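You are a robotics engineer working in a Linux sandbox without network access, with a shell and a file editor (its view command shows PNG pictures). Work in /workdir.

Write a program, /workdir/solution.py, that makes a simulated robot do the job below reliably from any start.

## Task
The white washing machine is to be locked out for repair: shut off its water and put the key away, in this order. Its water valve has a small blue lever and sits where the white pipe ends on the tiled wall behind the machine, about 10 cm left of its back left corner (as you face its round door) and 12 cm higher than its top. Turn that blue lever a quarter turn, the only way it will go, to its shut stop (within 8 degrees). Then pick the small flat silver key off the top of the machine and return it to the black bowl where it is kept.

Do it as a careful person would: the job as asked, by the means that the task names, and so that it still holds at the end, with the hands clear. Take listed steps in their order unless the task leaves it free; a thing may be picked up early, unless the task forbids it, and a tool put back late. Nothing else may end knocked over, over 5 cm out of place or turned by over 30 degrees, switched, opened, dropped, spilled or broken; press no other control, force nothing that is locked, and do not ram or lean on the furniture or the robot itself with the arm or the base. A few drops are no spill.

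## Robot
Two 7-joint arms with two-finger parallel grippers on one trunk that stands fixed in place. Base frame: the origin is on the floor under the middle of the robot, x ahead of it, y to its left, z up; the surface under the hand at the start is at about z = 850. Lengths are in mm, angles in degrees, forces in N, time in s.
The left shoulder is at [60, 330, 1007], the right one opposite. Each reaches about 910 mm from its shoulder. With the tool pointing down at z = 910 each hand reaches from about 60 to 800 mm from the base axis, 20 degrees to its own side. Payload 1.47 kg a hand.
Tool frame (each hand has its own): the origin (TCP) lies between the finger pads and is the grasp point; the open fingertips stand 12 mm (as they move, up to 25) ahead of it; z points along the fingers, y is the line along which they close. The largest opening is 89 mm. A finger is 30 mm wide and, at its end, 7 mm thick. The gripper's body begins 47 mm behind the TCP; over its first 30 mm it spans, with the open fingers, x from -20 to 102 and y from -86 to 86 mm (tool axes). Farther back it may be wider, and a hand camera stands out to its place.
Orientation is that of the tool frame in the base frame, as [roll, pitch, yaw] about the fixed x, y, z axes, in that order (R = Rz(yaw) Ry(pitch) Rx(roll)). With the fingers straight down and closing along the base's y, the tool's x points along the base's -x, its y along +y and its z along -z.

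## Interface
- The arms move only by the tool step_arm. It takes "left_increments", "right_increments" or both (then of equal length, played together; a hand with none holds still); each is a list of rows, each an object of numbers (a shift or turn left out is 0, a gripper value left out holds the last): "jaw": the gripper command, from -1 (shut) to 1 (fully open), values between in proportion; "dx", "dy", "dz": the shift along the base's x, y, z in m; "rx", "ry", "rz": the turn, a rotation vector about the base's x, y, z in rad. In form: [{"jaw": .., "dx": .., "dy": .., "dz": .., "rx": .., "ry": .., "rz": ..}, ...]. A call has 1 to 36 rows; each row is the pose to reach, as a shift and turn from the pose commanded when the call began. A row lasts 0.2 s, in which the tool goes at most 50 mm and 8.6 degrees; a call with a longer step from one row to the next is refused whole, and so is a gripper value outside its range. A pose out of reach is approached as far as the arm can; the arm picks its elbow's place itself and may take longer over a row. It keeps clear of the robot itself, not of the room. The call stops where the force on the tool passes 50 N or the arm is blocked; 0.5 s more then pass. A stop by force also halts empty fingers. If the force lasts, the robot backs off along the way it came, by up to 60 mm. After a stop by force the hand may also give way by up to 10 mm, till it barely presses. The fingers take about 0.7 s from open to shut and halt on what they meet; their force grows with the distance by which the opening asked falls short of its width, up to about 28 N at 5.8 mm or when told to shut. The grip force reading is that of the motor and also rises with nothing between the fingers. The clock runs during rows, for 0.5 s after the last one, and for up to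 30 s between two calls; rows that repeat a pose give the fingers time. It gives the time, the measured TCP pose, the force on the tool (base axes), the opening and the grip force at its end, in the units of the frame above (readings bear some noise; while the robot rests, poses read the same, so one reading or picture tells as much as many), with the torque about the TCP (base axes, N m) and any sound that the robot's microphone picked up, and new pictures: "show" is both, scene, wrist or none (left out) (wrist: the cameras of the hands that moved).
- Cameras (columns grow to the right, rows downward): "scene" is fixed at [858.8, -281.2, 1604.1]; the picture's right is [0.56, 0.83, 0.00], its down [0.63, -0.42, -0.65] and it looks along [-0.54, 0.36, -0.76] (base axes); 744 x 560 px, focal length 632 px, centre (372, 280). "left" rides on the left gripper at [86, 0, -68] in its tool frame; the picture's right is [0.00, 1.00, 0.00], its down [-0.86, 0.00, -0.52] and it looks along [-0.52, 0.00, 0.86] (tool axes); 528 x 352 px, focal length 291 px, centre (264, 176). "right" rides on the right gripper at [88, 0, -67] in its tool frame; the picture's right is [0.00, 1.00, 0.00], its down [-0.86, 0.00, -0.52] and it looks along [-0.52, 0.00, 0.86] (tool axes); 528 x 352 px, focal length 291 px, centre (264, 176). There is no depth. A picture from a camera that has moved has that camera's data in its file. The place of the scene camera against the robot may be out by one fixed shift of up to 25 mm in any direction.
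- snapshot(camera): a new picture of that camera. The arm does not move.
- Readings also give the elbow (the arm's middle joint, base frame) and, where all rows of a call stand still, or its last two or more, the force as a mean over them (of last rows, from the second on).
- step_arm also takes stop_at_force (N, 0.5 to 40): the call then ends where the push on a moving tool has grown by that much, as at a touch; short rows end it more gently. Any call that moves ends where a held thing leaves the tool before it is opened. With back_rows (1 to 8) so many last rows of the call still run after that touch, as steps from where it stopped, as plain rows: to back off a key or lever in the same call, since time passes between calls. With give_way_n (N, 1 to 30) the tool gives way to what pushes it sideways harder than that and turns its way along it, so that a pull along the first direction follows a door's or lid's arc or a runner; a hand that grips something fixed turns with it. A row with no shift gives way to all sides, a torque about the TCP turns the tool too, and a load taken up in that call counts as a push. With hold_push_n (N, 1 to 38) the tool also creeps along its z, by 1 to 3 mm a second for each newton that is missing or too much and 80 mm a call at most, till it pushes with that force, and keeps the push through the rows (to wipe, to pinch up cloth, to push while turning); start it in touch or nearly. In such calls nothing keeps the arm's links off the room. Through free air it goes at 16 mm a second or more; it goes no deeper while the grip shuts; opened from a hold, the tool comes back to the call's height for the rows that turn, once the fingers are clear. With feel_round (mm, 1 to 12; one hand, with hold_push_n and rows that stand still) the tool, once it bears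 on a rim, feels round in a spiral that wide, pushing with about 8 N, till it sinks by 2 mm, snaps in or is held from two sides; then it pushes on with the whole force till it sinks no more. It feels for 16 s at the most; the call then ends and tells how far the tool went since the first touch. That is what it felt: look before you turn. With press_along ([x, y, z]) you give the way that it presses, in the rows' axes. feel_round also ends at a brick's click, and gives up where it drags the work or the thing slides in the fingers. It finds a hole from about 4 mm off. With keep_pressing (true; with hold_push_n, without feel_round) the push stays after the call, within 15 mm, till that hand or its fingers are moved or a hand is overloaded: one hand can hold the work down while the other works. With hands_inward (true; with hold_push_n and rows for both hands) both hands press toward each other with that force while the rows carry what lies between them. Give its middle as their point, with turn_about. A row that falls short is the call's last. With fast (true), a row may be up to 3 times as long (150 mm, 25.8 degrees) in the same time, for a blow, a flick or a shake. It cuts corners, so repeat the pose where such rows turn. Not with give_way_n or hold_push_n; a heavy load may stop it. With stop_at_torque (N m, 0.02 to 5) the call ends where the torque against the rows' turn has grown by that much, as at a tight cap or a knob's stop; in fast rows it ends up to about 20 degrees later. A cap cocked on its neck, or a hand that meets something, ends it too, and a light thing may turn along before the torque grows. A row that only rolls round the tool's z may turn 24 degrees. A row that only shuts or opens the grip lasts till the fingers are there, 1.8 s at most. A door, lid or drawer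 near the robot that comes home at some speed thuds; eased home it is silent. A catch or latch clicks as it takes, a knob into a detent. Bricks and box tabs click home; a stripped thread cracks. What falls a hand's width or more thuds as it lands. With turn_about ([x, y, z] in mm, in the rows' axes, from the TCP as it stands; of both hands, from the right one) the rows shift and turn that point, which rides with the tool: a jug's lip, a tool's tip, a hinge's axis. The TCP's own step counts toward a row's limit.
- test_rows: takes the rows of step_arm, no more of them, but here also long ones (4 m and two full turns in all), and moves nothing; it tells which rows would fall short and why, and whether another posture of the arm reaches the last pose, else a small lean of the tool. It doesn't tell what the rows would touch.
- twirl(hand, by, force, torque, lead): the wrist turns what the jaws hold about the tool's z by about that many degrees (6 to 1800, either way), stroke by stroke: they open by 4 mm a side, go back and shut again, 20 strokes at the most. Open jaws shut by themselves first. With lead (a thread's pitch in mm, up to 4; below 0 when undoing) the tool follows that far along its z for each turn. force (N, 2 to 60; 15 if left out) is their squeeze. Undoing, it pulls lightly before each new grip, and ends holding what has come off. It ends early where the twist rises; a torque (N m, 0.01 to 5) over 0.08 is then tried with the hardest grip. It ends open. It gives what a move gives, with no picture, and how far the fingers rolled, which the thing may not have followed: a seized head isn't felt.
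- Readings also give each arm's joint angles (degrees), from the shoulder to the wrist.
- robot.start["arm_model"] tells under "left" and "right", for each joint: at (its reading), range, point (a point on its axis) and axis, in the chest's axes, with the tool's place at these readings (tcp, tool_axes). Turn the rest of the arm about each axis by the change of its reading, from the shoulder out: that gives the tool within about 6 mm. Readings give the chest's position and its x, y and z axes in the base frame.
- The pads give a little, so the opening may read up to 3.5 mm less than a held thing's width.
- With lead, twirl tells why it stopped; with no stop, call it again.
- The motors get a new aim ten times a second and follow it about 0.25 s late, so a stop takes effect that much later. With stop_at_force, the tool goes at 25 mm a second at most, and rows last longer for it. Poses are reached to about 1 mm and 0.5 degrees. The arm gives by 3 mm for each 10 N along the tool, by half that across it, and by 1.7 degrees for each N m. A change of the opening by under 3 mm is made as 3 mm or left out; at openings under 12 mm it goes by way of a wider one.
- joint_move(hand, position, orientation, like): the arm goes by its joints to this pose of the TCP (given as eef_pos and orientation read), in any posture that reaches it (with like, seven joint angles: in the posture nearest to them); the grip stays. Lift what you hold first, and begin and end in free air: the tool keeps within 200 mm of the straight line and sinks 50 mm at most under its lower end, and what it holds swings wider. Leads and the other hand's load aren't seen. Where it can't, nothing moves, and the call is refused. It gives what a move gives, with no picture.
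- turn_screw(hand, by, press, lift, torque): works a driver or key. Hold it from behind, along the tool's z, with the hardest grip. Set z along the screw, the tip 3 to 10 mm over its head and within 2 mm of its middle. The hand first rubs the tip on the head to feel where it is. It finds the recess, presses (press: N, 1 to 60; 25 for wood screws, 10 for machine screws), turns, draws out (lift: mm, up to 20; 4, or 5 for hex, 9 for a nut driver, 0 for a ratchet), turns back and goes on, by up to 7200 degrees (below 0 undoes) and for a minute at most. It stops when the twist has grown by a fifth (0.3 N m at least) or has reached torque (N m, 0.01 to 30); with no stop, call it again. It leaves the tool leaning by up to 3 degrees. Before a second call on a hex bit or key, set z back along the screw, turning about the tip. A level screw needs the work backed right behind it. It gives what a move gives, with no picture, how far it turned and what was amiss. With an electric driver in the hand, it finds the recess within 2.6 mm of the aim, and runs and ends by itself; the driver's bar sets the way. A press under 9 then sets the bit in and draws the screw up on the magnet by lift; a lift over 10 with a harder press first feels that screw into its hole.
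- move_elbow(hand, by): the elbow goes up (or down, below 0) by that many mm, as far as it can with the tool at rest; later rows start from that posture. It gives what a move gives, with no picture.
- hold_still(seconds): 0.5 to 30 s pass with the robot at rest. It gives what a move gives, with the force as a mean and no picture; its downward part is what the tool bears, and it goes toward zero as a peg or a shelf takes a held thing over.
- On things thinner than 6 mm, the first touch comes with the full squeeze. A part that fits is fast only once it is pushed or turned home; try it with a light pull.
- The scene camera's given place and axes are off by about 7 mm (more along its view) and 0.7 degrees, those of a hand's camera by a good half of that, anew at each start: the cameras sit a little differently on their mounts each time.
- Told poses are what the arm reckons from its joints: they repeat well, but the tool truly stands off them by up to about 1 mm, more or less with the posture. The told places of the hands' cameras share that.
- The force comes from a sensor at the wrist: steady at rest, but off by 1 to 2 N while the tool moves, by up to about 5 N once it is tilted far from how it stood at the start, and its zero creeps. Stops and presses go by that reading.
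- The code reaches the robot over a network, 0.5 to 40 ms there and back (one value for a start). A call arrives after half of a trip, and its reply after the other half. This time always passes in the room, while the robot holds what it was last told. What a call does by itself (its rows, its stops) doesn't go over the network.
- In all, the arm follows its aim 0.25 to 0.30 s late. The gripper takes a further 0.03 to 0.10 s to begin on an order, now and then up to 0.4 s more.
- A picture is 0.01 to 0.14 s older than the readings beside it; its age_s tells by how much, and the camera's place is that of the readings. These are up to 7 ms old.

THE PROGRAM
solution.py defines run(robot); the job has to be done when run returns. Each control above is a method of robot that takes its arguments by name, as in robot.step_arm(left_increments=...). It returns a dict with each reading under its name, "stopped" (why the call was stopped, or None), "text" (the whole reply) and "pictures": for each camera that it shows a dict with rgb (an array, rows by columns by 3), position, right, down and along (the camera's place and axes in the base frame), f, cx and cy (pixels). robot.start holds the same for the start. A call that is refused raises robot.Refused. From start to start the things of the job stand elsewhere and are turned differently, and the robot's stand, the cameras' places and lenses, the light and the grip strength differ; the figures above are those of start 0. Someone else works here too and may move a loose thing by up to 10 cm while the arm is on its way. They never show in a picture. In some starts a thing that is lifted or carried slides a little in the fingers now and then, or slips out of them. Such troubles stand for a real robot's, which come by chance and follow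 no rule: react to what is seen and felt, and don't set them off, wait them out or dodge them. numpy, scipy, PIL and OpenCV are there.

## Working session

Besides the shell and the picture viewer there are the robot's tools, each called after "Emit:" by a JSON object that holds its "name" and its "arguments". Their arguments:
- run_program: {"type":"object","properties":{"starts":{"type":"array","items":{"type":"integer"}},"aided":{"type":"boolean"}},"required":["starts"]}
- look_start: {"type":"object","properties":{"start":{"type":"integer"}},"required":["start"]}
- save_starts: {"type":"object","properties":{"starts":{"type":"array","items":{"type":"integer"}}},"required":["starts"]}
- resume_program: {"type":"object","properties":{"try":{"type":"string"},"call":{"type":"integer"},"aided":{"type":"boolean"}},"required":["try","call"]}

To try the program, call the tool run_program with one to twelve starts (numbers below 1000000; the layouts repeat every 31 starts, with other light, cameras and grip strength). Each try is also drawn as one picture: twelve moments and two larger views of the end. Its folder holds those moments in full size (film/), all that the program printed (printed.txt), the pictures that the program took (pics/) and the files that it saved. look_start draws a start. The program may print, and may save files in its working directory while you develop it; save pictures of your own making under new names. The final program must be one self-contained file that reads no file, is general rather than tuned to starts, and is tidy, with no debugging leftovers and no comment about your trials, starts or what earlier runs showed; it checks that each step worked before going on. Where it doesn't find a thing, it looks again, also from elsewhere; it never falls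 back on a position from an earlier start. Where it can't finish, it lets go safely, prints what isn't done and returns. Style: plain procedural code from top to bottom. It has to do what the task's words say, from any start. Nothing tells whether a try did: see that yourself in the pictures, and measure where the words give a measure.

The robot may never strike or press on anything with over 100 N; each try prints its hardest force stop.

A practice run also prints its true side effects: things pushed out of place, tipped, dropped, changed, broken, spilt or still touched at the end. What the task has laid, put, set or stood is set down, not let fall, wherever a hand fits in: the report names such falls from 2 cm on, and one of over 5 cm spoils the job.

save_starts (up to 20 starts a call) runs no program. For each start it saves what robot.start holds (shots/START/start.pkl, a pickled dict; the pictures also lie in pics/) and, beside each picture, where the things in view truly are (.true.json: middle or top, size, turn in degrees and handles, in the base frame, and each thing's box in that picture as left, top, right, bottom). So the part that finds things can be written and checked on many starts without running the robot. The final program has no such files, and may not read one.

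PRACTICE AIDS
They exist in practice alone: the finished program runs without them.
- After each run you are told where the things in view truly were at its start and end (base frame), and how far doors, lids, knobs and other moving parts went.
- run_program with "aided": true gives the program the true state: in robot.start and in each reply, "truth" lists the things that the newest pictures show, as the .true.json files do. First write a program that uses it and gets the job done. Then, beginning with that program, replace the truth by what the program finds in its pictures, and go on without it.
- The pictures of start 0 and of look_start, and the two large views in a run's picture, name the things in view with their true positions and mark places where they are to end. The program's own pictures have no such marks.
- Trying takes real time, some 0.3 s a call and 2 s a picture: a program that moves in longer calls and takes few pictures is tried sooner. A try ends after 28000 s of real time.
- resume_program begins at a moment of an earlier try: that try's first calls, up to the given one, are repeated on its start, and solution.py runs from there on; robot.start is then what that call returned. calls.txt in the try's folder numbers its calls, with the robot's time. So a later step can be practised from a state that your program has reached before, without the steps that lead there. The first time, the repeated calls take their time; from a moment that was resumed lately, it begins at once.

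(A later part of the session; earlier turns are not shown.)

```bash
cd /workdir && wc -l main.py && cat main.py | sed -n 1,420p
```

```text
821 main.py
"""Shut the washing machine's water valve, then return the key to its bowl.

The left hand pushes the blue lever round with one finger. The right hand
pinches the flat key by its blade and sets it down in the bowl.
Lengths are in mm, angles in degrees, forces in N, places in the base frame.
"""
import itertools

import cv2
import numpy as np
from scipy.ndimage import map_coordinates, maximum_filter
from scipy.optimize import least_squares, minimize
from scipy.spatial.transform import Rotation

UP = np.array([0.0, 0.0, 1.0])
TOP = 850.0

# The robot.
LEFT_SHOULDER = np.array([60.0, 330.0, 1007.0])
LEFT_READY = LEFT_SHOULDER + [260.0, -150.0, 150.0]
LEFT_POSTURE = [30.0, -30.0, 0.0, 115.0, 0.0, 95.0, -105.0]
RIGHT_SHOULDER = np.array([60.0, -330.0, 1007.0])
RIGHT_REST = RIGHT_SHOULDER + [280.0, 100.0, 150.0]
RIGHT_REACH = (240.0, 660.0)
FULL_OPENING = 89.0
TIPS_AHEAD = 25.0
FINGER_HALF = 15.0
FINGERS_AT_RIM = np.array([20.0, 41.0])
LOOK_HEIGHT = 100.0

# The valve: the lever's middle lies LEVER_MIDDLE from its pivot.
LEVER_Z = TOP + 120.0
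LEVER_SIZE = np.array([74.6, 13.0, 4.4])
LEVER_MIDDLE, LEVER_BACK = 31.0, 7.0
WALL_BEHIND = 38.0
PUSH_RADIUS, PUSH_LEAN = 56.0, 27.0

# Where things on the machine's top can seem to lie, from the valve: along the wall and out from it.
TOP_ALONG, TOP_OUT = (60.0, 700.0), (45.0, 565.0)

# The key, measured along it from its middle, and the bowl.
KEY_THICK, HEAD_AT, HEAD_RADIUS = 2.4, -17.5, 10.4
BLADE_END, BLADE_WIDTH = 28.0, 8.0
GRIP_AT, GRIP_OPENING, SQUEEZE = 13.0, 22.0, (1.8, 4.0)
BOWL_RADIUS, BOWL_FOOT, BOWL_HEIGHT, BOWL_FLOOR = 74.0, 45.0, 56.0, 7.0

# The robot's newest readings, and what has been measured of the room.
now = {}
room = {}


class Failed(Exception):
    """A step cannot be finished."""


# ---------------------------------------------------------------- geometry

def heading(yaw):
    return np.array([np.cos(np.radians(yaw)), np.sin(np.radians(yaw)), 0.0])


def yaw_of(vector):
    return np.degrees(np.arctan2(vector[1], vector[0]))


def wrap(angle):
    return (angle + 180.0) % 360.0 - 180.0


def apart(a, b):
    return np.linalg.norm((a - b)[:2])


def tool_axes(x, z=-UP):
    z = z / np.linalg.norm(z)
    x = x - z * (x @ z)
    x = x / np.linalg.norm(x)
    return np.column_stack([x, np.cross(z, x), z])


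def from_valve(at):
    """How far places lie from the valve: along the wall, and out from it."""
    valve = room["valve"]
    return (at - valve["pivot"]) @ valve["along"], (at - valve["pivot"]) @ valve["out"]


def top_place(along, out):
    valve = room["valve"]
    return np.r_[valve["pivot"][:2], TOP] + along * valve["along"] + out * valve["out"]


# ------------------------------------------------------------------ motion

def pose(hand):
    axes = Rotation.from_euler("xyz", now[hand + "_orientation"], degrees=True).as_matrix()
    return np.array(now[hand + "_eef_pos"], float), axes


def row(shift=(0.0, 0.0, 0.0), turn=(0.0, 0.0, 0.0), opening=None):
    values = dict(zip(("dx", "dy", "dz", "rx", "ry", "rz"), np.r_[np.divide(shift, 1000.0), turn].tolist()))
    if opening is not None:
        values["jaw"] = 2.0 * opening / FULL_OPENING - 1.0
    return values


def play(robot, hand, rows, **options):
    """Run the rows; return why they were stopped, or None."""
    now.update(robot.step_arm(**{hand + "_increments": rows}, **options))
    print(f"  {now['t']:.0f} {hand[0]}", *now[hand + "_eef_pos"], "F", *now[hand + "_force"], "w", now[hand + "_gripper_width"], now[hand + "_finger_force"], "y%.0f" % yaw_of(pose(hand)[1][:, 0]), "J", *np.round(now[hand + "_joint angles"]).astype(int), "E", *np.round(now[hand + "_elbow"]).astype(int), (now["stopped"] or "")[:40], file=LOG, flush=True)  # DEBUG
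    return now["stopped"]


def move(robot, hand, way, opening=None, pace=40.0, **options):
    """Go straight from pose to pose of the way, at most pace mm a row."""
    poses = [pose(hand)]
    for end, end_axes in way:
        start, start_axes = poses[-1]
        turn = Rotation.from_matrix(end_axes @ start_axes.T).as_rotvec()
        count = int(max(np.linalg.norm(end - start) / pace, np.degrees(np.linalg.norm(turn)) / 7.5)) + 1
        for part in np.arange(1, count + 1) / count:
            poses.append((start + part * (end - start), Rotation.from_rotvec(part * turn).as_matrix() @ start_axes))
    for first in range(1, len(poses), 36):
        start, start_axes = pose(hand)
        rows = [row(at - start, Rotation.from_matrix(axes @ start_axes.T).as_rotvec(), opening)
                for at, axes in poses[first:first + 36]]
        if play(robot, hand, rows, **options):
            break
    return now["stopped"]


def lift_elbow(robot, hand):
    """Turning the hand lets the elbow sink to the side, which costs reach."""
    if abs(now[hand + "_joint angles"][2]) > 25.0:
        now.update(robot.move_elbow(hand=hand, by=200.0))
        print(f"  {now['t']:.0f} elbow {hand[0]}", *now[hand + "_eef_pos"], "J", *np.round(now[hand + "_joint angles"]).astype(int), "E", *np.round(now[hand + "_elbow"]).astype(int), file=LOG, flush=True)  # DEBUG


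def travel(robot, hand, way, opening=None, pace=40.0):
    """A move through free air, which has to arrive."""
    for poses in (way, way[-1:]):
        stopped = move(robot, hand, poses, opening, pace)
        if stopped:
            break
        if np.linalg.norm(pose(hand)[0] - way[-1][0]) < 10.0:
            return
        print(now["text"], file=LOG)  # DEBUG
        lift_elbow(robot, hand)
    raise Failed(f"the {hand} hand did not get to {np.round(way[-1][0])}: {stopped or 'out of reach'}")


def creep(robot, hand, shift, pace, force):
    """Go slowly by this shift until the push has grown by force; tell whether it has."""
    count = min(36, int(np.linalg.norm(shift) / pace) + 1)
    return bool(play(robot, hand, [row(shift * (k + 1) / count) for k in range(count)], stop_at_force=force))


def set_opening(robot, opening):
    play(robot, "right", [row(opening=opening)] * 2)


def mid_yaw(at):
    """The right hand's yaw at which its last joint stands in the middle of its range."""
    return yaw_of(at - RIGHT_SHOULDER)


def right_yaw():
    at, axes = pose("right")
    return mid_yaw(at) + wrap(yaw_of(axes[:, 0]) - mid_yaw(at))


def upright_way(end, yaw):
    """A way for the right hand, pointing down, that turns within its last joint's range."""
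    start, start_yaw = pose("right")[0], right_yaw()
    count = int(abs(yaw - start_yaw) / 120.0) + 1
    return [(start + part * (end - start), tool_axes(heading(start_yaw + part * (yaw - start_yaw))))
            for part in np.arange(1, count + 1) / count]


def rise(robot, z):
    """Take the right hand straight up to this height, unless it is higher."""
    at, axes = pose("right")
    if at[2] < z - 5.0:
        travel(robot, "right", [(at + (z - at[2]) * UP, axes)], pace=25.0)


def rest_right(robot):
    rise(robot, TOP + LOOK_HEIGHT)
    travel(robot, "right", upright_way(RIGHT_REST, np.clip(right_yaw(), -90.0, 150.0)))


def ready_left(robot):
    """Swing the left hand round its shoulder into free air; there unwind the wrist and raise the elbow."""
    at, axes = pose("left")
    swing = wrap(yaw_of(LEFT_READY - LEFT_SHOULDER) - yaw_of(at - LEFT_SHOULDER))
    travel(robot, "left", [(LEFT_READY, tool_axes(heading(yaw_of(axes[:, 0]) + swing)))])
    now.update(robot.joint_move(hand="left", position=LEFT_READY.tolist(), orientation=[180.0, 0.0, -135.0],
                                like=LEFT_POSTURE))
    print("ready", round(now["t"], 1), now["left_eef_pos"], np.round(now["left_joint angles"]), now["left_elbow"], now["stopped"])  # DEBUG
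    if now["stopped"]:
        raise Failed(f"the left arm could not get ready: {now['stopped']}")


# ---------------------------------------------------------------- pictures

def picture(robot, camera):
    return robot.snapshot(camera=camera)["pictures"][camera]


def remounted(pic, error):
    """The picture's data with its camera shifted (mm) and turned (degrees) in its own axes."""
    axes = np.column_stack([pic["right"], pic["down"], pic["along"]])
    right, down, along = (axes @ Rotation.from_rotvec(np.radians(error[3:])).as_matrix()).T
    return dict(pic, position=pic["position"] + axes @ error[:3], right=right, down=down, along=along)


def project(pic, points):
    offset = points - pic["position"]
    depth = np.maximum(offset @ pic["along"], 1e-3)
    return np.stack([pic["cx"] + pic["f"] * (offset @ pic["right"]) / depth,
                     pic["cy"] + pic["f"] * (offset @ pic["down"]) / depth], -1)


def on_level(pic, pixels, z):
    p = (pixels - [pic["cx"], pic["cy"]]) / pic["f"]
    rays = pic["along"] + p[:, :1] * pic["right"] + p[:, 1:] * pic["down"]
    return pic["position"] + rays * (z - pic["position"][2]) / np.minimum(rays[:, 2:], -1e-3)


def plan_view(pic, z, middle, half, step):
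    """The picture laid onto the level z, which part of that it covers, and the first pixel's place as x + iy."""
    steps = np.arange(-half, half + step / 2, step)
    x, y = np.meshgrid(middle[0] + steps, middle[1] + steps)
    height, width = pic["rgb"].shape[:2]
    pixels = np.clip(project(pic, np.dstack([x, y, np.full_like(x, z)])) - 0.5, -2, 2 * width).astype(np.float32)
    seen = ((pixels > 1) & (pixels < [width - 2, height - 2])).all(2)
    image = cv2.remap(pic["rgb"].astype(np.float32), pixels, None, cv2.INTER_LINEAR, borderMode=cv2.BORDER_REPLICATE)
    return image, seen, x[0, 0] + 1j * y[0, 0]


def sample(array, points, corner, step):
    at = (points - corner) / step
    return map_coordinates(array, [at.imag, at.real], order=1, mode="nearest")


def ring_scores(edges, radius):
    """How well each pixel is the middle of a circle; edges are complex, at twice their normal's angle."""
    steps = np.arange(-int(radius) - 3, int(radius) + 4)
    grid = steps[None, :] + 1j * steps[:, None]
    ring = np.exp(-(np.abs(grid) - radius) ** 2 + 2j * np.angle(grid))
    ring /= np.abs(ring).sum()
    return (cv2.filter2D(edges.real, -1, ring.real, borderType=cv2.BORDER_CONSTANT)
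            + cv2.filter2D(edges.imag, -1, ring.imag, borderType=cv2.BORDER_CONSTANT))


def peaks(scores, allowed, count, corner, step):
    """The best places on the machine's top, as x + iy."""
    rows, columns = np.nonzero((scores == maximum_filter(scores, 5)) & (scores > 0.1) & allowed)
    places = (corner + step * (columns + 1j * rows))[np.argsort(-scores[rows, columns])]
    along, out = from_valve(np.c_[places.real, places.imag, np.zeros(len(places))])
    return places[(along == np.clip(along, *TOP_ALONG)) & (out == np.clip(out, *TOP_OUT))][:count]


def best_fit(rate, starts):
    """The highest rating that is reached from any of the starts, and where."""
    fits = [minimize(lambda v: -rate(v), start, method="Nelder-Mead",
                     options=dict(initial_simplex=start + np.eye(4, 3, -1), xatol=0.05, fatol=1e-3))
            for start in np.array(starts, float)]
    return max(((-fit.fun, fit.x) for fit in fits), key=lambda fit: fit[0], default=(0.0, None))


# ----------------------------------------------------- finding key and bowl

def find_key(pic, near, reach, yaw=None):
    """The key's middle and its blade's yaw, on the level of near. It may look darker or brighter than its ground.

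    With a yaw, the key is expected at near, and a fainter match will do there.
    """
    image, seen, corner = plan_view(pic, near[2] + KEY_THICK, near, reach + 30.0, 1.0)
    if seen.sum() < 2000:
        return None
    gy, gx = np.gradient(cv2.GaussianBlur(np.log(image + 40.0), (0, 0), 0.7), axis=(0, 1))
    power = (gx * gx + gy * gy).sum(2)
    grain = max(20.0 * np.percentile(power[seen], 15), 0.015 ** 2)
    edges = ((gx + 1j * gy) ** 2).sum(2) / (power + grain) * seen
    clutter = np.where(seen, power / (power + 5.0 * grain), 1.0)

    head = np.exp(1j * np.radians(np.linspace(35.0, 325.0, 26)))
    side, across = np.linspace(-5.0, BLADE_END - 1.5, 16), 0.5j * BLADE_WIDTH
    outline = np.r_[HEAD_AT + HEAD_RADIUS * head, side + across, side - across,
                    BLADE_END + across * np.linspace(-0.6, 0.6, 4)]
    normals = np.r_[head, np.full(16, 1j), np.full(16, -1j), np.ones(4)]
    plain = np.r_[HEAD_AT + 5.0 * head[::2], np.linspace(HEAD_AT, BLADE_END - 5.0, 12), (outline + 7.0 * normals)[::2]]

    def rate(middle, angle):
        middle, turn = np.asarray(middle)[..., None], np.exp(1j * np.radians(angle))[..., None]
        match = (sample(edges, middle + turn * outline, corner, 1.0) * np.conj(turn * normals) ** 2).real
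        weaker_part = np.minimum(match[..., :len(head)].mean(-1), match[..., len(head):].mean(-1))
        return (weaker_part + match.mean(-1)) / 2 - 0.8 * sample(clutter, middle + turn * plain, corner, 1.0).mean(-1)

    bright = maximum_filter(cv2.blur(image.mean(2), (11, 11)), 15) > 0.25 * np.percentile(pic["rgb"], 95)
    heads = peaks(ring_scores(edges, HEAD_RADIUS) - 0.3 * cv2.blur(clutter, (11, 11)), bright, 80, corner, 1.0)
    if len(heads) == 0:
        return None
    yaws = np.arange(0.0, 360.0, 3.0)
    middles = heads[:, None] - HEAD_AT * np.exp(1j * np.radians(yaws))
    scores = rate(middles, yaws[None, :])
    likely = [(i, scores[i].argmax()) for i in np.argsort(-scores.max(1))[:4]]
    score, v = best_fit(lambda v: rate(v[0] + 1j * v[1], v[2]),
                        [(middles[i, j].real, middles[i, j].imag, yaws[j]) for i, j in likely])
    print(f"key? {score:.2f}", v.round(1), near[2], file=LOG, flush=True)  # DEBUG
    key = dict(at=np.array([v[0], v[1], near[2]]), yaw=v[2])
    expected = yaw is not None and apart(key["at"], near) < 8.0 and abs(wrap(key["yaw"] - yaw)) < 8.0
    return key if score > (0.3 if expected else 0.41) else None


def find_bowl(pic, near, reach):
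    """The middle of the bowl's rim: a circle that is dark inside. Right at near, a fainter match will do."""
    image, seen, corner = plan_view(pic, TOP + BOWL_HEIGHT, near, reach + BOWL_RADIUS + 10.0, 2.0)
    grey = image.mean(2)
    gy, gx = np.gradient(cv2.GaussianBlur(np.log(grey + 20.0), (0, 0), 0.8))
    slopes = (gx + 1j * gy) / np.sqrt(gx * gx + gy * gy + 0.06 ** 2) * seen
    dark = cv2.blur((grey < 0.42 * np.percentile(pic["rgb"], 95)).astype(np.float32), (45, 45)) > 0.6
    ring = np.exp(1j * np.radians(np.arange(0.0, 360.0, 4.0)))

    def rate(v):
        outward = sample(slopes, v[0] + 1j * v[1] + v[2] * ring, corner, 2.0) * np.conj(ring)
        return (np.maximum(outward.real, 0.0) - np.abs(outward.imag)).mean() - ((v[2] - BOWL_RADIUS) / 20.0) ** 2

    scores = ring_scores(slopes ** 2 / np.maximum(np.abs(slopes), 1e-6), BOWL_RADIUS / 2.0)
    score, v = best_fit(rate, [(c.real, c.imag, BOWL_RADIUS) for c in peaks(scores, dark, 8, corner, 2.0)])
    print(f"bowl? {score:.2f}", None if v is None else v.round(1), file=LOG, flush=True)  # DEBUG
    expected = v is not None and apart(v, near) < 10.0
    return dict(at=np.array([v[0], v[1], TOP + BOWL_HEIGHT])) if score > (0.3 if expected else 0.4) else None


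# -------------------------------------------------------- finding the lever

def blue_outline(pic):
    """The outline in pixels of the largest blue patch, if it lies whole in the picture."""
    rgb = pic["rgb"].astype(np.float32)
    blueness = rgb[..., 2] - (rgb[..., 0] + rgb[..., 1]) / 2
    blue = (blueness > 22) & (rgb[..., 2] > 1.5 * rgb[..., 0])
    count, labels, stats, _ = cv2.connectedComponentsWithStats(blue.astype(np.uint8))
    if count < 2 or stats[1:, cv2.CC_STAT_AREA].max() < 60:
        return None
    patch = labels == 1 + stats[1:, cv2.CC_STAT_AREA].argmax()
    if patch[[0, -1]].any() or patch[:, [0, -1]].any():
        return None
    fine = cv2.resize(blueness * cv2.dilate(patch.astype(np.uint8), np.ones((5, 5))), None, fx=4, fy=4)
    inside = (fine > np.median(blueness[patch]) / 2).astype(np.uint8)
    contours = cv2.findContours(inside, cv2.RETR_EXTERNAL, cv2.CHAIN_APPROX_NONE)[0]
    return (max(contours, key=len)[:, 0] + 0.5) / 4


def spot_lever(pic):
    """The lever's pivot and yaw from one picture. The pivot is the end that sits on the brass valve."""
    outline = blue_outline(pic)
    if outline is None:
        return None
    points = on_level(pic, outline, LEVER_Z)
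    middle = points.mean(0)
    along = np.linalg.svd(points - middle, full_matrices=False)[2][0]
    if not 0.8 < np.ptp(points @ along) / LEVER_SIZE[0] < 1.3:
        return None
    brass = []
    for sign in (1, -1):
        image = plan_view(pic, LEVER_Z - 12.0, middle - sign * LEVER_MIDDLE * along, 22.0, 1.0)[0]
        red, green, blue = image.transpose(2, 0, 1)
        brass.append(np.mean((red > 1.9 * blue + 10) & (green > 0.58 * red)))
    if max(brass) < 0.03:
        return None
    along = along if brass[0] > brass[1] else -along
    return middle - LEVER_MIDDLE * along, yaw_of(along)


def lever_misfit(pic, outline, pivot, yaw):
    """By how many pixels a lever placed like this overlaps the outline, in each of 36 directions."""
    along = heading(yaw)
    corners = np.array(list(itertools.product((-0.5, 0.5), repeat=3))) * LEVER_SIZE
    corners = pivot + LEVER_MIDDLE * along + corners @ np.array([along, np.cross(UP, along), UP])
    directions = np.array([heading(a)[:2] for a in range(0, 360, 10)]).T
    return (project(pic, corners) @ directions).max(0) - (outline @ directions).max(0)


def valve_at(pivot, yaw):
    """The open lever lies along the wall; it can only swing out of it, to the robot's side."""
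    along = heading(yaw)
    out = np.cross(along, UP)
    return dict(pivot=pivot, along=along, out=out if out @ pivot < 0 else -out)


def search_lever(robot):
    """Look for the lever with the scene camera, then with the left hand's from several sides."""
    at, axes = pose("left")
    found = spot_lever(picture(robot, "scene"))
    for turn in (0.0, 35.0, -35.0, 70.0):
        if not found:
            travel(robot, "left", [(at + 40.0 * UP, tool_axes(heading(yaw_of(axes[:, 0]) + turn)))])
            found = spot_lever(picture(robot, "left")) or spot_lever(picture(robot, "scene"))
    if not found:
        raise Failed("the blue lever was not found")
    return valve_at(*found)


def pushing_axes(valve):
    """The left hand leans out from the wall, so that only a fingertip goes behind the lever."""
    lean = np.radians(PUSH_LEAN)
    return tool_axes(valve["along"], -np.cos(lean) * UP - np.sin(lean) * valve["out"])


def measure_lever(robot, valve):
    """Fit the lever, and the error of the left camera's mount, to pictures from three sides."""
    for extra in (0.0, 25.0, 50.0):
        views = []
        for side, offset in enumerate(((30.0, 130.0, 110.0), (60.0, 110.0, 120.0), (60.0, 90.0, 100.0))):
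            along, out = valve["along"], valve["out"]
            at = valve["pivot"] + np.column_stack([along, out, UP]) @ offset + extra * UP
            axes = (tool_axes(out), tool_axes(out + along), pushing_axes(valve))[side]
            travel(robot, "left", [(at, axes)], FULL_OPENING)
            pic = picture(robot, "left")
```

```bash
cd /workdir && sed -n 420,830p main.py
```

```text
            pic = picture(robot, "left")
            found = spot_lever(pic)
            if found:
                views.append((pic, blue_outline(pic)))
                valve = valve_at(*found)
        if len(views) < 2:
            continue

        def misfit(v):
            pixels = [lever_misfit(remounted(pic, v[4:]), outline, v[:3], v[3]) for pic, outline in views]
            return np.r_[np.concatenate(pixels), (v[2] - LEVER_Z) / 0.3, v[4:7] / 4.0, v[7:] / 0.4]

        fit = least_squares(misfit, np.r_[valve["pivot"], yaw_of(valve["along"]), np.zeros(6)], loss="soft_l1")
        print("lever", len(views), fit.x[:4].round(1), "rms %.2f" % np.std(fit.fun))  # DEBUG
        if np.std(fit.fun) < 1.2:
            return valve_at(fit.x[:3], fit.x[3]), fit.x[4:]
    raise Failed("the blue lever could not be measured")


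def lever_turn(robot, valve, camera_error):
    """How far the lever has swung out, seen from where the left hand is or else from higher up."""
    for _ in range(3):
        pic = remounted(picture(robot, "left"), camera_error)
        outline = blue_outline(pic)
        if outline is not None:
            middle = on_level(pic, outline, valve["pivot"][2]).mean(0)
            fit = least_squares(lambda v: lever_misfit(pic, outline, valve["pivot"] + [v[0], v[1], 0.0], v[2]),
                                [0.0, 0.0, yaw_of(middle - valve["pivot"])], loss="soft_l1")
            print("turn?", fit.x.round(1), "rms %.2f" % np.std(fit.fun), file=LOG)  # DEBUG
            if np.std(fit.fun) < 2.0:
                lever = heading(fit.x[2])
                return np.degrees(np.arctan2(lever @ valve["out"], lever @ valve["along"]))
        at, axes = pose("left")
        travel(robot, "left", [(at - 25.0 * axes[:, 2], axes)])
    raise Failed("the blue lever could not be checked")


# ------------------------------------------------------- shutting the valve

def pushing_place(valve, turn, gap):
    """The TCP's place at which the finger's corner is gap behind the lever, when that has swung by turn."""
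    axes = pushing_axes(valve)
    corner = -FINGER_HALF * axes[:, 0] - np.sign(axes[:, 1] @ valve["out"]) * FULL_OPENING / 2 * axes[:, 1]
    cos, sin = np.cos(np.radians(turn)), np.sin(np.radians(turn))
    lever, behind = cos * valve["along"] + sin * valve["out"], sin * valve["along"] - cos * valve["out"]
    return valve["pivot"] + PUSH_RADIUS * lever + (LEVER_BACK + gap) * behind + 1.0 * UP - corner


def push_lever(robot, valve, turn):
    """Reach behind the lever, sweep it round, feel for its stop and draw back."""
    axes = pushing_axes(valve)
    behind = pushing_place(valve, turn, 8.0)
    travel(robot, "left", [(behind - 50.0 * axes[:, 2], axes)], FULL_OPENING, pace=25.0)
    if not move(robot, "left", [(behind, axes)], pace=5.0, stop_at_force=5.0):
        sweep = [(pushing_place(valve, a, 0.0), axes) for a in np.linspace(turn, max(turn, 87.0), 25)]
        if not move(robot, "left", sweep, pace=4.0):
            drag = np.linalg.norm(now["left_force"])
            creep(robot, "left", -20.0 * valve["along"], 0.55, np.clip(44.0 - drag, 4.0, 5.0 + 0.3 * drag))
        play(robot, "left", [row(k * 3.0 * valve["along"]) for k in range(1, 6)])
    travel(robot, "left", [(pose("left")[0] - 70.0 * axes[:, 2], axes)], pace=20.0)


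def park_left(robot, valve):
    """Take the left hand out of the right one's way, but not so far that its elbow gets into the room's corner."""
    clear = valve["pivot"] + 170.0 * valve["out"] + 180.0 * UP
    travel(robot, "left", [(clear, tool_axes(valve["out"] + valve["along"])),
                           (clear - 110.0 * valve["along"], tool_axes(valve["out"]))])


def shut_valve(robot):
    rest_right(robot)
    ready_left(robot)
    valve, camera_error = measure_lever(robot, search_lever(robot))
    turn = 0.0
    for _ in range(4):
        push_lever(robot, valve, np.clip(turn, 0.0, 90.0))
        turn = lever_turn(robot, valve, camera_error)
        if turn > 85.0:
            break
    park_left(robot, valve)
    if turn < 82.0:
        raise Failed(f"the lever went only {turn:.0f} of 90 degrees")
    print(f"The water is shut off: the lever has turned by {turn:.0f} degrees.")
    return valve


# ------------------------------------------- looking down with the right hand

def has_room(at, yaw):
    """Whether the right hand can stand here at this yaw, with its camera off the wall and the shut lever."""
    along, out = from_valve(at + 80.0 * heading(yaw))
    from_lever = np.hypot(along, max(out - LEVER_SIZE[0], 0.0))
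    return abs(yaw - mid_yaw(at)) < 155.0 and min(out + WALL_BEHIND, from_lever) > 60.0


def free_yaw(at, wanted):
    """The yaw nearest to the wanted one at which the right hand has room."""
    yaws = [wanted + change for change in sorted(range(-300, 301, 10), key=abs) if has_room(at, wanted + change)]
    if not yaws:
        raise Failed("the right hand has no room by the wall")
    return yaws[0]


def look_down(robot, at, yaw):
    """A picture from above this place, with the camera's place corrected."""
    at = at + max(0.0, 80.0 - from_valve(at)[1]) * room["valve"]["out"]
    reach = apart(at, RIGHT_SHOULDER)
    at = at + (np.clip(reach, *RIGHT_REACH) - reach) * heading(mid_yaw(at))
    rise(robot, TOP + LOOK_HEIGHT)
    travel(robot, "right", upright_way(at + LOOK_HEIGHT * UP, free_yaw(at, yaw)), GRIP_OPENING)
    lift_elbow(robot, "right")
    return corrected_picture(robot)


def corrected_picture(robot):
    pic = picture(robot, "right")
    return dict(pic, position=pic["position"] + pose("right")[1] @ room["camera_shift"])


def look_closely(robot, find, at):
    """Find a thing again from straight above, from other sides if it does not show."""
    found = None
    for turn in (None, 90.0, -90.0, 0.0):
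        for _ in range(3):
            yaw = right_yaw() if turn is None else mid_yaw(at) + turn
            found = find(look_down(robot, at, yaw), at, 130.0)
            if not found:
                break
            shift, at = apart(found["at"], at), found["at"]
            if shift < 25.0:
                return found
    return found


def overviews(robot):
    """Pictures of the top: the scene camera's, then the hand's own, in under the bowl's rim and all over."""
    yield picture(robot, "scene")
    rest_right(robot)
    yield picture(robot, "scene")
    if room["bowl"] is not None:
        for turn in (0.0, -55.0, 55.0, 110.0):
            yaw = yaw_of(room["valve"]["out"]) + turn
            at = room["bowl"] + BOWL_RADIUS * heading(yaw) - BOWL_HEIGHT * UP
            yield look_down(robot, at, mid_yaw(at) + wrap(yaw - mid_yaw(at)))
    for along, out, turn in ((250, 330, 0), (220, 200, 90), (400, 200, -90), (200, 430, -90), (400, 400, 90)):
        at = top_place(along, out) + 120.0 * UP
        yield look_down(robot, at, mid_yaw(at) + turn)


def find_anywhere(pic, find, z):
    return find(pic, np.r_[top_place(np.mean(TOP_ALONG), np.mean(TOP_OUT))[:2], z], 400.0)


def search(robot, find, z):
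    """Look all over the level z for a thing, and confirm it from close by."""
    for pic in overviews(robot):
        found = find_anywhere(pic, find, z)
        found = found and look_closely(robot, find, found["at"])
        if found:
            return found
    return None


def locate_bowl(robot):
    """Bring room["bowl"] up to date."""
    found = room["bowl"] is not None and look_closely(robot, find_bowl, room["bowl"])
    found = found or search(robot, find_bowl, TOP + BOWL_HEIGHT)
    if not found:
        raise Failed("the black bowl was not found")
    room["bowl"] = found["at"]


def calibrate(robot):
    """The bowl seems to stand elsewhere as the hand turns above it, which tells how far the camera is off."""
    for _ in range(3):
        locate_bowl(robot)
        terms, places = [], []
        side = 1.0 if right_yaw() > mid_yaw(room["bowl"]) else -1.0
        for turn in (100.0, 0.0, -100.0):
            pic = look_down(robot, room["bowl"], mid_yaw(room["bowl"]) + side * turn)
            found = find_bowl(pic, room["bowl"], 60.0)
            if found:
                terms.append(np.c_[np.eye(2), -pose("right")[1][:2, :2]])
                places.append(found["at"][:2])
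        if len(places) == 3:
            answer = np.linalg.lstsq(np.vstack(terms), np.concatenate(places), rcond=None)[0]
            print("calib", answer.round(1), "res %.1f" % np.abs(np.vstack(terms) @ answer - np.concatenate(places)).max())  # DEBUG
            if np.abs(np.vstack(terms) @ answer - np.concatenate(places)).max() < 3.5:
                room["bowl"] = np.r_[answer[:2], TOP + BOWL_HEIGHT]
                room["camera_shift"] = room["camera_shift"] + np.r_[answer[2:], 0.0]
                return
    raise Failed("the black bowl could not be measured")


def key_in_bowl(robot):
    locate_bowl(robot)
    floor = room["bowl"] - (BOWL_HEIGHT - BOWL_FLOOR) * UP
    for turn in (None, 90.0, -90.0):
        pic = look_down(robot, room["bowl"], right_yaw() if turn is None else mid_yaw(floor) + turn)
        key = find_key(pic, floor, BOWL_FOOT)
        if key and apart(key["at"], floor) < BOWL_FOOT:
            return True
    return False


# -------------------------------------------------------- putting the key away

def grip_place(key):
    return key["at"] + GRIP_AT * heading(key["yaw"])


def lined_up(at, line):
    """The hand's yaw along a line, whichever way round has room and turns the wrist least."""
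    yaws = [wrap(line) + half_turns * 180.0 for half_turns in range(-2, 3)]
    yaws = [yaw for yaw in yaws if has_room(at, yaw)]
    if not yaws:
        raise Failed("the key lies too near the wall")
    return min(yaws, key=lambda yaw: abs(yaw - mid_yaw(at)))


def crowded(key):
    """Whether the fingers would meet the bowl's rim on their way down to the key."""
    offset = (room["bowl"] - grip_place(key)) @ tool_axes(heading(key["yaw"]))
    return np.linalg.norm(np.maximum(np.abs(offset[:2]) - FINGERS_AT_RIM, 0.0)) < BOWL_RADIUS + 1.0


def aim_at_key(robot, key):
    """Hover over the key, lined up with it, until the picture agrees; None if the key has gone."""
    for _ in range(4):
        if crowded(key):
            return key
        pic = look_down(robot, grip_place(key), lined_up(grip_place(key), key["yaw"]))
        seen = find_key(pic, key["at"], 130.0, key["yaw"]) or look_closely(robot, find_key, key["at"])
        if not seen or (apart(seen["at"], key["at"]) < 6.0 and abs(wrap(seen["yaw"] - key["yaw"])) < 6.0):
            return seen
        key = seen
    return None


def locate_key(robot, key):
    """Look for the key where it was last seen, if anywhere, and then all over the top."""
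    for _ in range(3):
        key = key or search(robot, find_key, TOP)
        key = key and aim_at_key(robot, key)
        if key:
            return key
    raise Failed("the key was not found")


def come_down(robot, at, yaw, opening):
    """Bring the fingertips to just above this place on the top; tell whether nothing was in the way."""
    at = at + TIPS_AHEAD * UP
    rise(robot, TOP + LOOK_HEIGHT)
    travel(robot, "right", upright_way(at + (LOOK_HEIGHT - TIPS_AHEAD) * UP, yaw), opening)
    if move(robot, "right", [(at + 8.0 * UP, tool_axes(heading(yaw)))], pace=5.0, stop_at_force=4.0):
        return False
    return not move(robot, "right", [(at + 6.0 * UP, tool_axes(heading(yaw)))])


def drag_key(robot, key):
    """Lay the shut fingertips on the key's outer end and draw it to where there is room to grip it."""
    bowl = room["bowl"] - BOWL_HEIGHT * UP
    places = [bowl + 2.0 * BOWL_RADIUS * heading(yaw) for yaw in range(0, 360, 10)]
    places = [at for at in places if min(from_valve(at)) > 150.0]
    shift = min(places, key=lambda at: apart(at, key["at"])) - key["at"]
    end = max((key["at"] + length * heading(key["yaw"]) for length in (HEAD_AT, BLADE_END - 8.0)),
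              key=lambda at: apart(at, bowl))
    away = (end - bowl) / apart(end, bowl)
    on_key = end + 8.0 * away
    inward = -max(0.0, BOWL_RADIUS + FINGERS_AT_RIM[0] + 8.0 - apart(on_key, bowl)) * away
    print("drag", key["at"].round(), round(key["yaw"]), "r %.0f" % apart(on_key, bowl), shift.round())  # DEBUG
    if come_down(robot, on_key - inward, lined_up(on_key, yaw_of(away)), 0.0):
        creep(robot, "right", inward, 2.0, 6.0)
        if creep(robot, "right", -16.0 * UP, 1.0, 2.5):
            play(robot, "right", [row(-2.0 * UP)] * 2)
            creep(robot, "right", shift, 4.0, 12.0)


def holding():
    return now["right_finger_force"] > 0.6


def let_go(robot):
    """Open the right hand, down on whatever is below it unless the key is known to have left it."""
    if holding() or not now["stopped"]:
        creep(robot, "right", -(pose("right")[0][2] - TIPS_AHEAD - TOP + 5.0) * UP, 1.0, 2.5)
    set_opening(robot, BLADE_WIDTH + 8.0)


def pinch_key(robot):
    """Press the fingertips on the top astride the blade, close lightly and lift; tell whether the key came along.

    A hard squeeze shoots the thin key out, so the jaws close afresh until the squeeze is a light one.
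    """
    if not creep(robot, "right", -16.0 * UP, 1.0, 2.5):
        return False
    touch = pose("right")[0][2]
    play(robot, "right", [row(-4.0 * UP)] * 2)
    set_opening(robot, 17.0)
    log = []  # DEBUG
    for _ in range(20):
        set_opening(robot, 13.0)
        play(robot, "right", [row(-0.1 * UP)] * 2)
        set_opening(robot, BLADE_WIDTH - 0.3)
        log.append(f"{now['right_gripper_width']}/{now['right_finger_force']}".replace("8.0/", "").replace("7.9/", "").replace("8.1/", ""))  # DEBUG
        if pose("right")[0][2] > touch + 0.8:
            break
        if now["right_gripper_width"] < BLADE_WIDTH + 0.5 and SQUEEZE[0] < now["right_finger_force"] < SQUEEZE[1]:
            play(robot, "right", [row(k * 4.0 * UP) for k in range(1, 5)])
            log.append(f"-> {now['right_finger_force']}")  # DEBUG
            if holding() and now["right_finger_force"] < SQUEEZE[1] + 0.5:
                print("pinch", *log)  # DEBUG
                return True
            break
    print("pinch", *log, "FAIL")  # DEBUG
    let_go(robot)
    return False


def carry(robot, way, pace):
    """Move with the key; tell whether it is still in the fingers."""
    return not move(robot, "right", way, pace=pace) and holding()


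def carry_key(robot, key):
    """Carry the key low, over the rim and down into the bowl; tell whether it stayed in the fingers.

    If the bowl does not show under the hand, the key goes back to where it lay.
    """
    (start, axes), start_yaw = pose("right"), right_yaw()
    blade_ahead = np.sign(axes[:, 0] @ heading(key["yaw"]))
    over_rim = TOP + BOWL_HEIGHT + TIPS_AHEAD + 9.0
    inward = (room["bowl"] - start) * [1.0, 1.0, 0.0] / apart(room["bowl"], start)
    at = start + inward * np.clip(apart(room["bowl"], start) - BOWL_RADIUS - 160.0, 0.0, 50.0)
    if not carry(robot, [(at, axes), (np.r_[at[:2], over_rim], axes)], 15.0):
        return False
    for _ in range(4):
        yaw = free_yaw(room["bowl"], right_yaw())
        off_middle = 8.0 * blade_ahead * heading(yaw)
        way = upright_way(np.r_[room["bowl"][:2], over_rim] + off_middle, yaw)
        if not carry(robot, way + [(way[-1][0] - 12.0 * UP, way[-1][1])], 25.0):
            return False
        at, axes = pose("right")
        found = find_bowl(corrected_picture(robot), room["bowl"], 130.0)
        room["bowl"] = found["at"] if found else room["bowl"]
        if found and apart(room["bowl"] + off_middle, at) < 10.0:
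            return carry(robot, [(np.r_[at[:2], TOP + BOWL_FLOOR + TIPS_AHEAD + 7.0], axes)], 12.0)
        if not carry(robot, [(np.r_[at[:2], over_rim], axes)], 15.0):
            return False
        if not found:
            break
        lift_elbow(robot, "right")
    print("The bowl is not where it was; the key goes back onto the top for now.")
    return carry(robot, upright_way(np.r_[start[:2], over_rim], start_yaw), 25.0)


def put_key_away(robot):
    calibrate(robot)
    HOOK(robot)  # DEBUG
    key = None
    for _ in range(14):
        key = locate_key(robot, key)
        if apart(key["at"], room["bowl"]) < BOWL_FOOT:
            return
        yaw = lined_up(grip_place(key), key["yaw"])
        if crowded(key) or not come_down(robot, grip_place(key), yaw, GRIP_OPENING):
            locate_bowl(robot)
            drag_key(robot, key)
            locate_bowl(robot)
            key = None
        elif pinch_key(robot):
            if not carry_key(robot, key):
                print("The key slipped on the way.")
            let_go(robot)
            if key_in_bowl(robot):
                return
            key = None
    raise Failed("the key could not be brought into the bowl")


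def HOOK(robot):  # DEBUG
    pass  # DEBUG


def run(robot):
    global LOG; LOG = open("log.txt", "w")  # DEBUG
    np.set_printoptions(suppress=True, linewidth=200)  # DEBUG
    now.update(robot.start)
    left_to_do = "the water is not shut off and the key is not put away"
    try:
        room.update(valve=shut_valve(robot), bowl=None, camera_shift=np.zeros(3))
        left_to_do = "the key is not put away"
        put_key_away(robot)
        print("The key lies in the bowl.")
    except (Failed, robot.Refused) as trouble:
        print(f"Not done: {left_to_do} ({trouble}).")
    try:
        if holding():
            let_go(robot)
        rest_right(robot)
    except (Failed, robot.Refused) as trouble:
        print(f"The right hand could not be withdrawn ({trouble}).")
```

```bash
cd /workdir && cat fr.py; cat h_fridge.py; python fr.py '03[013]' | tail -50
```

```text
import glob,re,sys,numpy as np
n=np.array([-.917,-.398]); R=[]
for pat in sys.argv[1:]:
  for d in sorted(glob.glob(f'runs/{pat}_start*')):
    m=re.search(r'lever \d \[(.*?)\]',open(d+'/printed.txt').read())
    if not m: continue
    pv=np.array(m.group(1).split()[:2],float); lim=264+n@(pv-[520,251]); best=(999,)
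    for l in open(d+'/log.txt'):
        m=re.match(r' +\d+ (elbow )?r (\S+) (\S+) (\S+) .* E (\S+) (\S+) (\S+)',l)
        if m:
            e=np.array(m.groups()[4:6],float); g=lim-n@e
            if g<best[0]: best=(g,d[5:],re.sub(r'F .* y',' y',l.strip())[:100])
    R.append(best)
for r in sorted(R)[:22]: print('%.0f %s %s'%r)
print(len(R))

def shut_valve(robot):
    rest_right(robot)
    ready_left(robot)
    return search_lever(robot)

def put_key_away(robot):
    for h in (20.0, 45.0, 70.0):
        far = RIGHT_SHOULDER + 290.0 * heading(h) + 100.0 * UP
        if h > 60: far = RIGHT_SHOULDER + 240.0 * heading(h) + 100.0 * UP
        travel(robot, "right", upright_way(far, h))
        now.update(robot.move_elbow(hand="right", by=200.0))
        at, axes = pose("right")
        for d in (220.0, 190.0, 160.0, 130.0):
            stopped = move(robot, "right", [(RIGHT_SHOULDER + d * heading(h) + 100.0 * UP, axes)], pace=6.0)
            if stopped:
                break
        e = np.array(now["right_elbow"])
        print(h, d, "elbow", e.round(), "out", round((np.array(PIVOT[0]) - e)[:2].sum() * 0.7071), (stopped or "")[:90])
        move(robot, "right", [(at, axes)])

PIVOT = []
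_run = run
def run(robot):
    PIVOT.append([520.0, 322.0 if robot.start["left_eef_pos"][1] > 280 else 251.0, 970.0])
    _run(robot)
11 031_start83 47 r 295.4 -256.7 949.2  y-71 J 43 -50 -22 157 -18 72 105 E -69 -477 1231
17 033_start102 54 r 299.7 -250.1 950.7  y61 J 32 -46 -12 156 -9 69 -34 E -83 -431 1248
20 030_start82 45 r 309.6 -268.8 949.7  y-66 J 24 -44 -9 156 -7 68 86 E -90 -406 1252
26 031_start88 47 elbow r 309.5 -250.2 949.6 J 35 -44 -15 155 -11 68 93 E -70 -436 1253
49 033_start160 2 r 339.6 -230.6 1156.7  y150 J 33 -32 -9 115 -5 97 -125 E -30 -399 1282
49 033_start129 2 r 339.5 -230.4 1157.1  y150 J 31 -32 -8 115 -4 97 -126 E -33 -394 1283
50 033_start315 2 r 339.5 -230.1 1156.5  y150 J 33 -32 -8 114 -4 98 -125 E -30 -397 1283
50 033_start98 2 r 339.7 -230.5 1156.3  y150 J 33 -32 -9 114 -4 97 -125 E -30 -399 1282
51 033_start253 2 r 339.7 -230.4 1155.5  y150 J 18 -32 1 115 0 97 -131 E -44 -364 1284
52 033_start284 3 r 340.3 -229.4 1157.3  y150 J 28 -32 -5 114 -3 97 -127 E -35 -385 1283
62 030_start80 43 r 304.1 -269.2 949.6  y-65 J 24 -46 -9 157 -7 69 86 E -95 -409 1249
68 031_start87 54 r 321.3 -194.1 950.6  y97 J 39 -35 -10 151 -7 64 -63 E -33 -418 1276
77 030_start76 2 r 339.7 -230.5 1156.6  y150 J 28 -32 -5 115 -3 97 -127 E -36 -386 1283
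77 030_start81 134 r 339.1 -229.8 1157.1  y54 J 29 -32 -6 115 -3 97 -30 E -36 -389 1283
78 030_start77 2 r 339.6 -230.0 1156.7  y150 J 30 -32 -6 114 -3 97 -126 E -34 -390 1283
78 030_start79 2 r 339.9 -230.7 1156.5  y150 J 31 -32 -7 115 -4 97 -126 E -33 -394 1283
78 031_start91 2 r 339.3 -230.2 1156.4  y150 J 29 -32 -6 115 -3 97 -126 E -34 -390 1283
78 031_start86 79 r 340.0 -230.2 1156.5  y88 J 27 -32 -5 114 -2 97 -65 E -36 -385 1283
79 033_start97 2 r 339.6 -230.4 1156.8  y150 J 26 -32 -4 114 -2 97 -128 E -37 -381 1284
79 030_start75 78 r 339.8 -230.4 1156.7  y-45 J 34 -32 -9 114 -5 97 71 E -29 -401 1282
79 031_start85 2 r 339.4 -231.2 1156.6  y150 J 39 -33 -12 115 -7 98 -122 E -24 -412 1281
79 031_start92 2 r 340.0 -229.1 1157.0  y150 J 31 -32 -7 114 -4 97 -125 E -31 -393 1283
33
```

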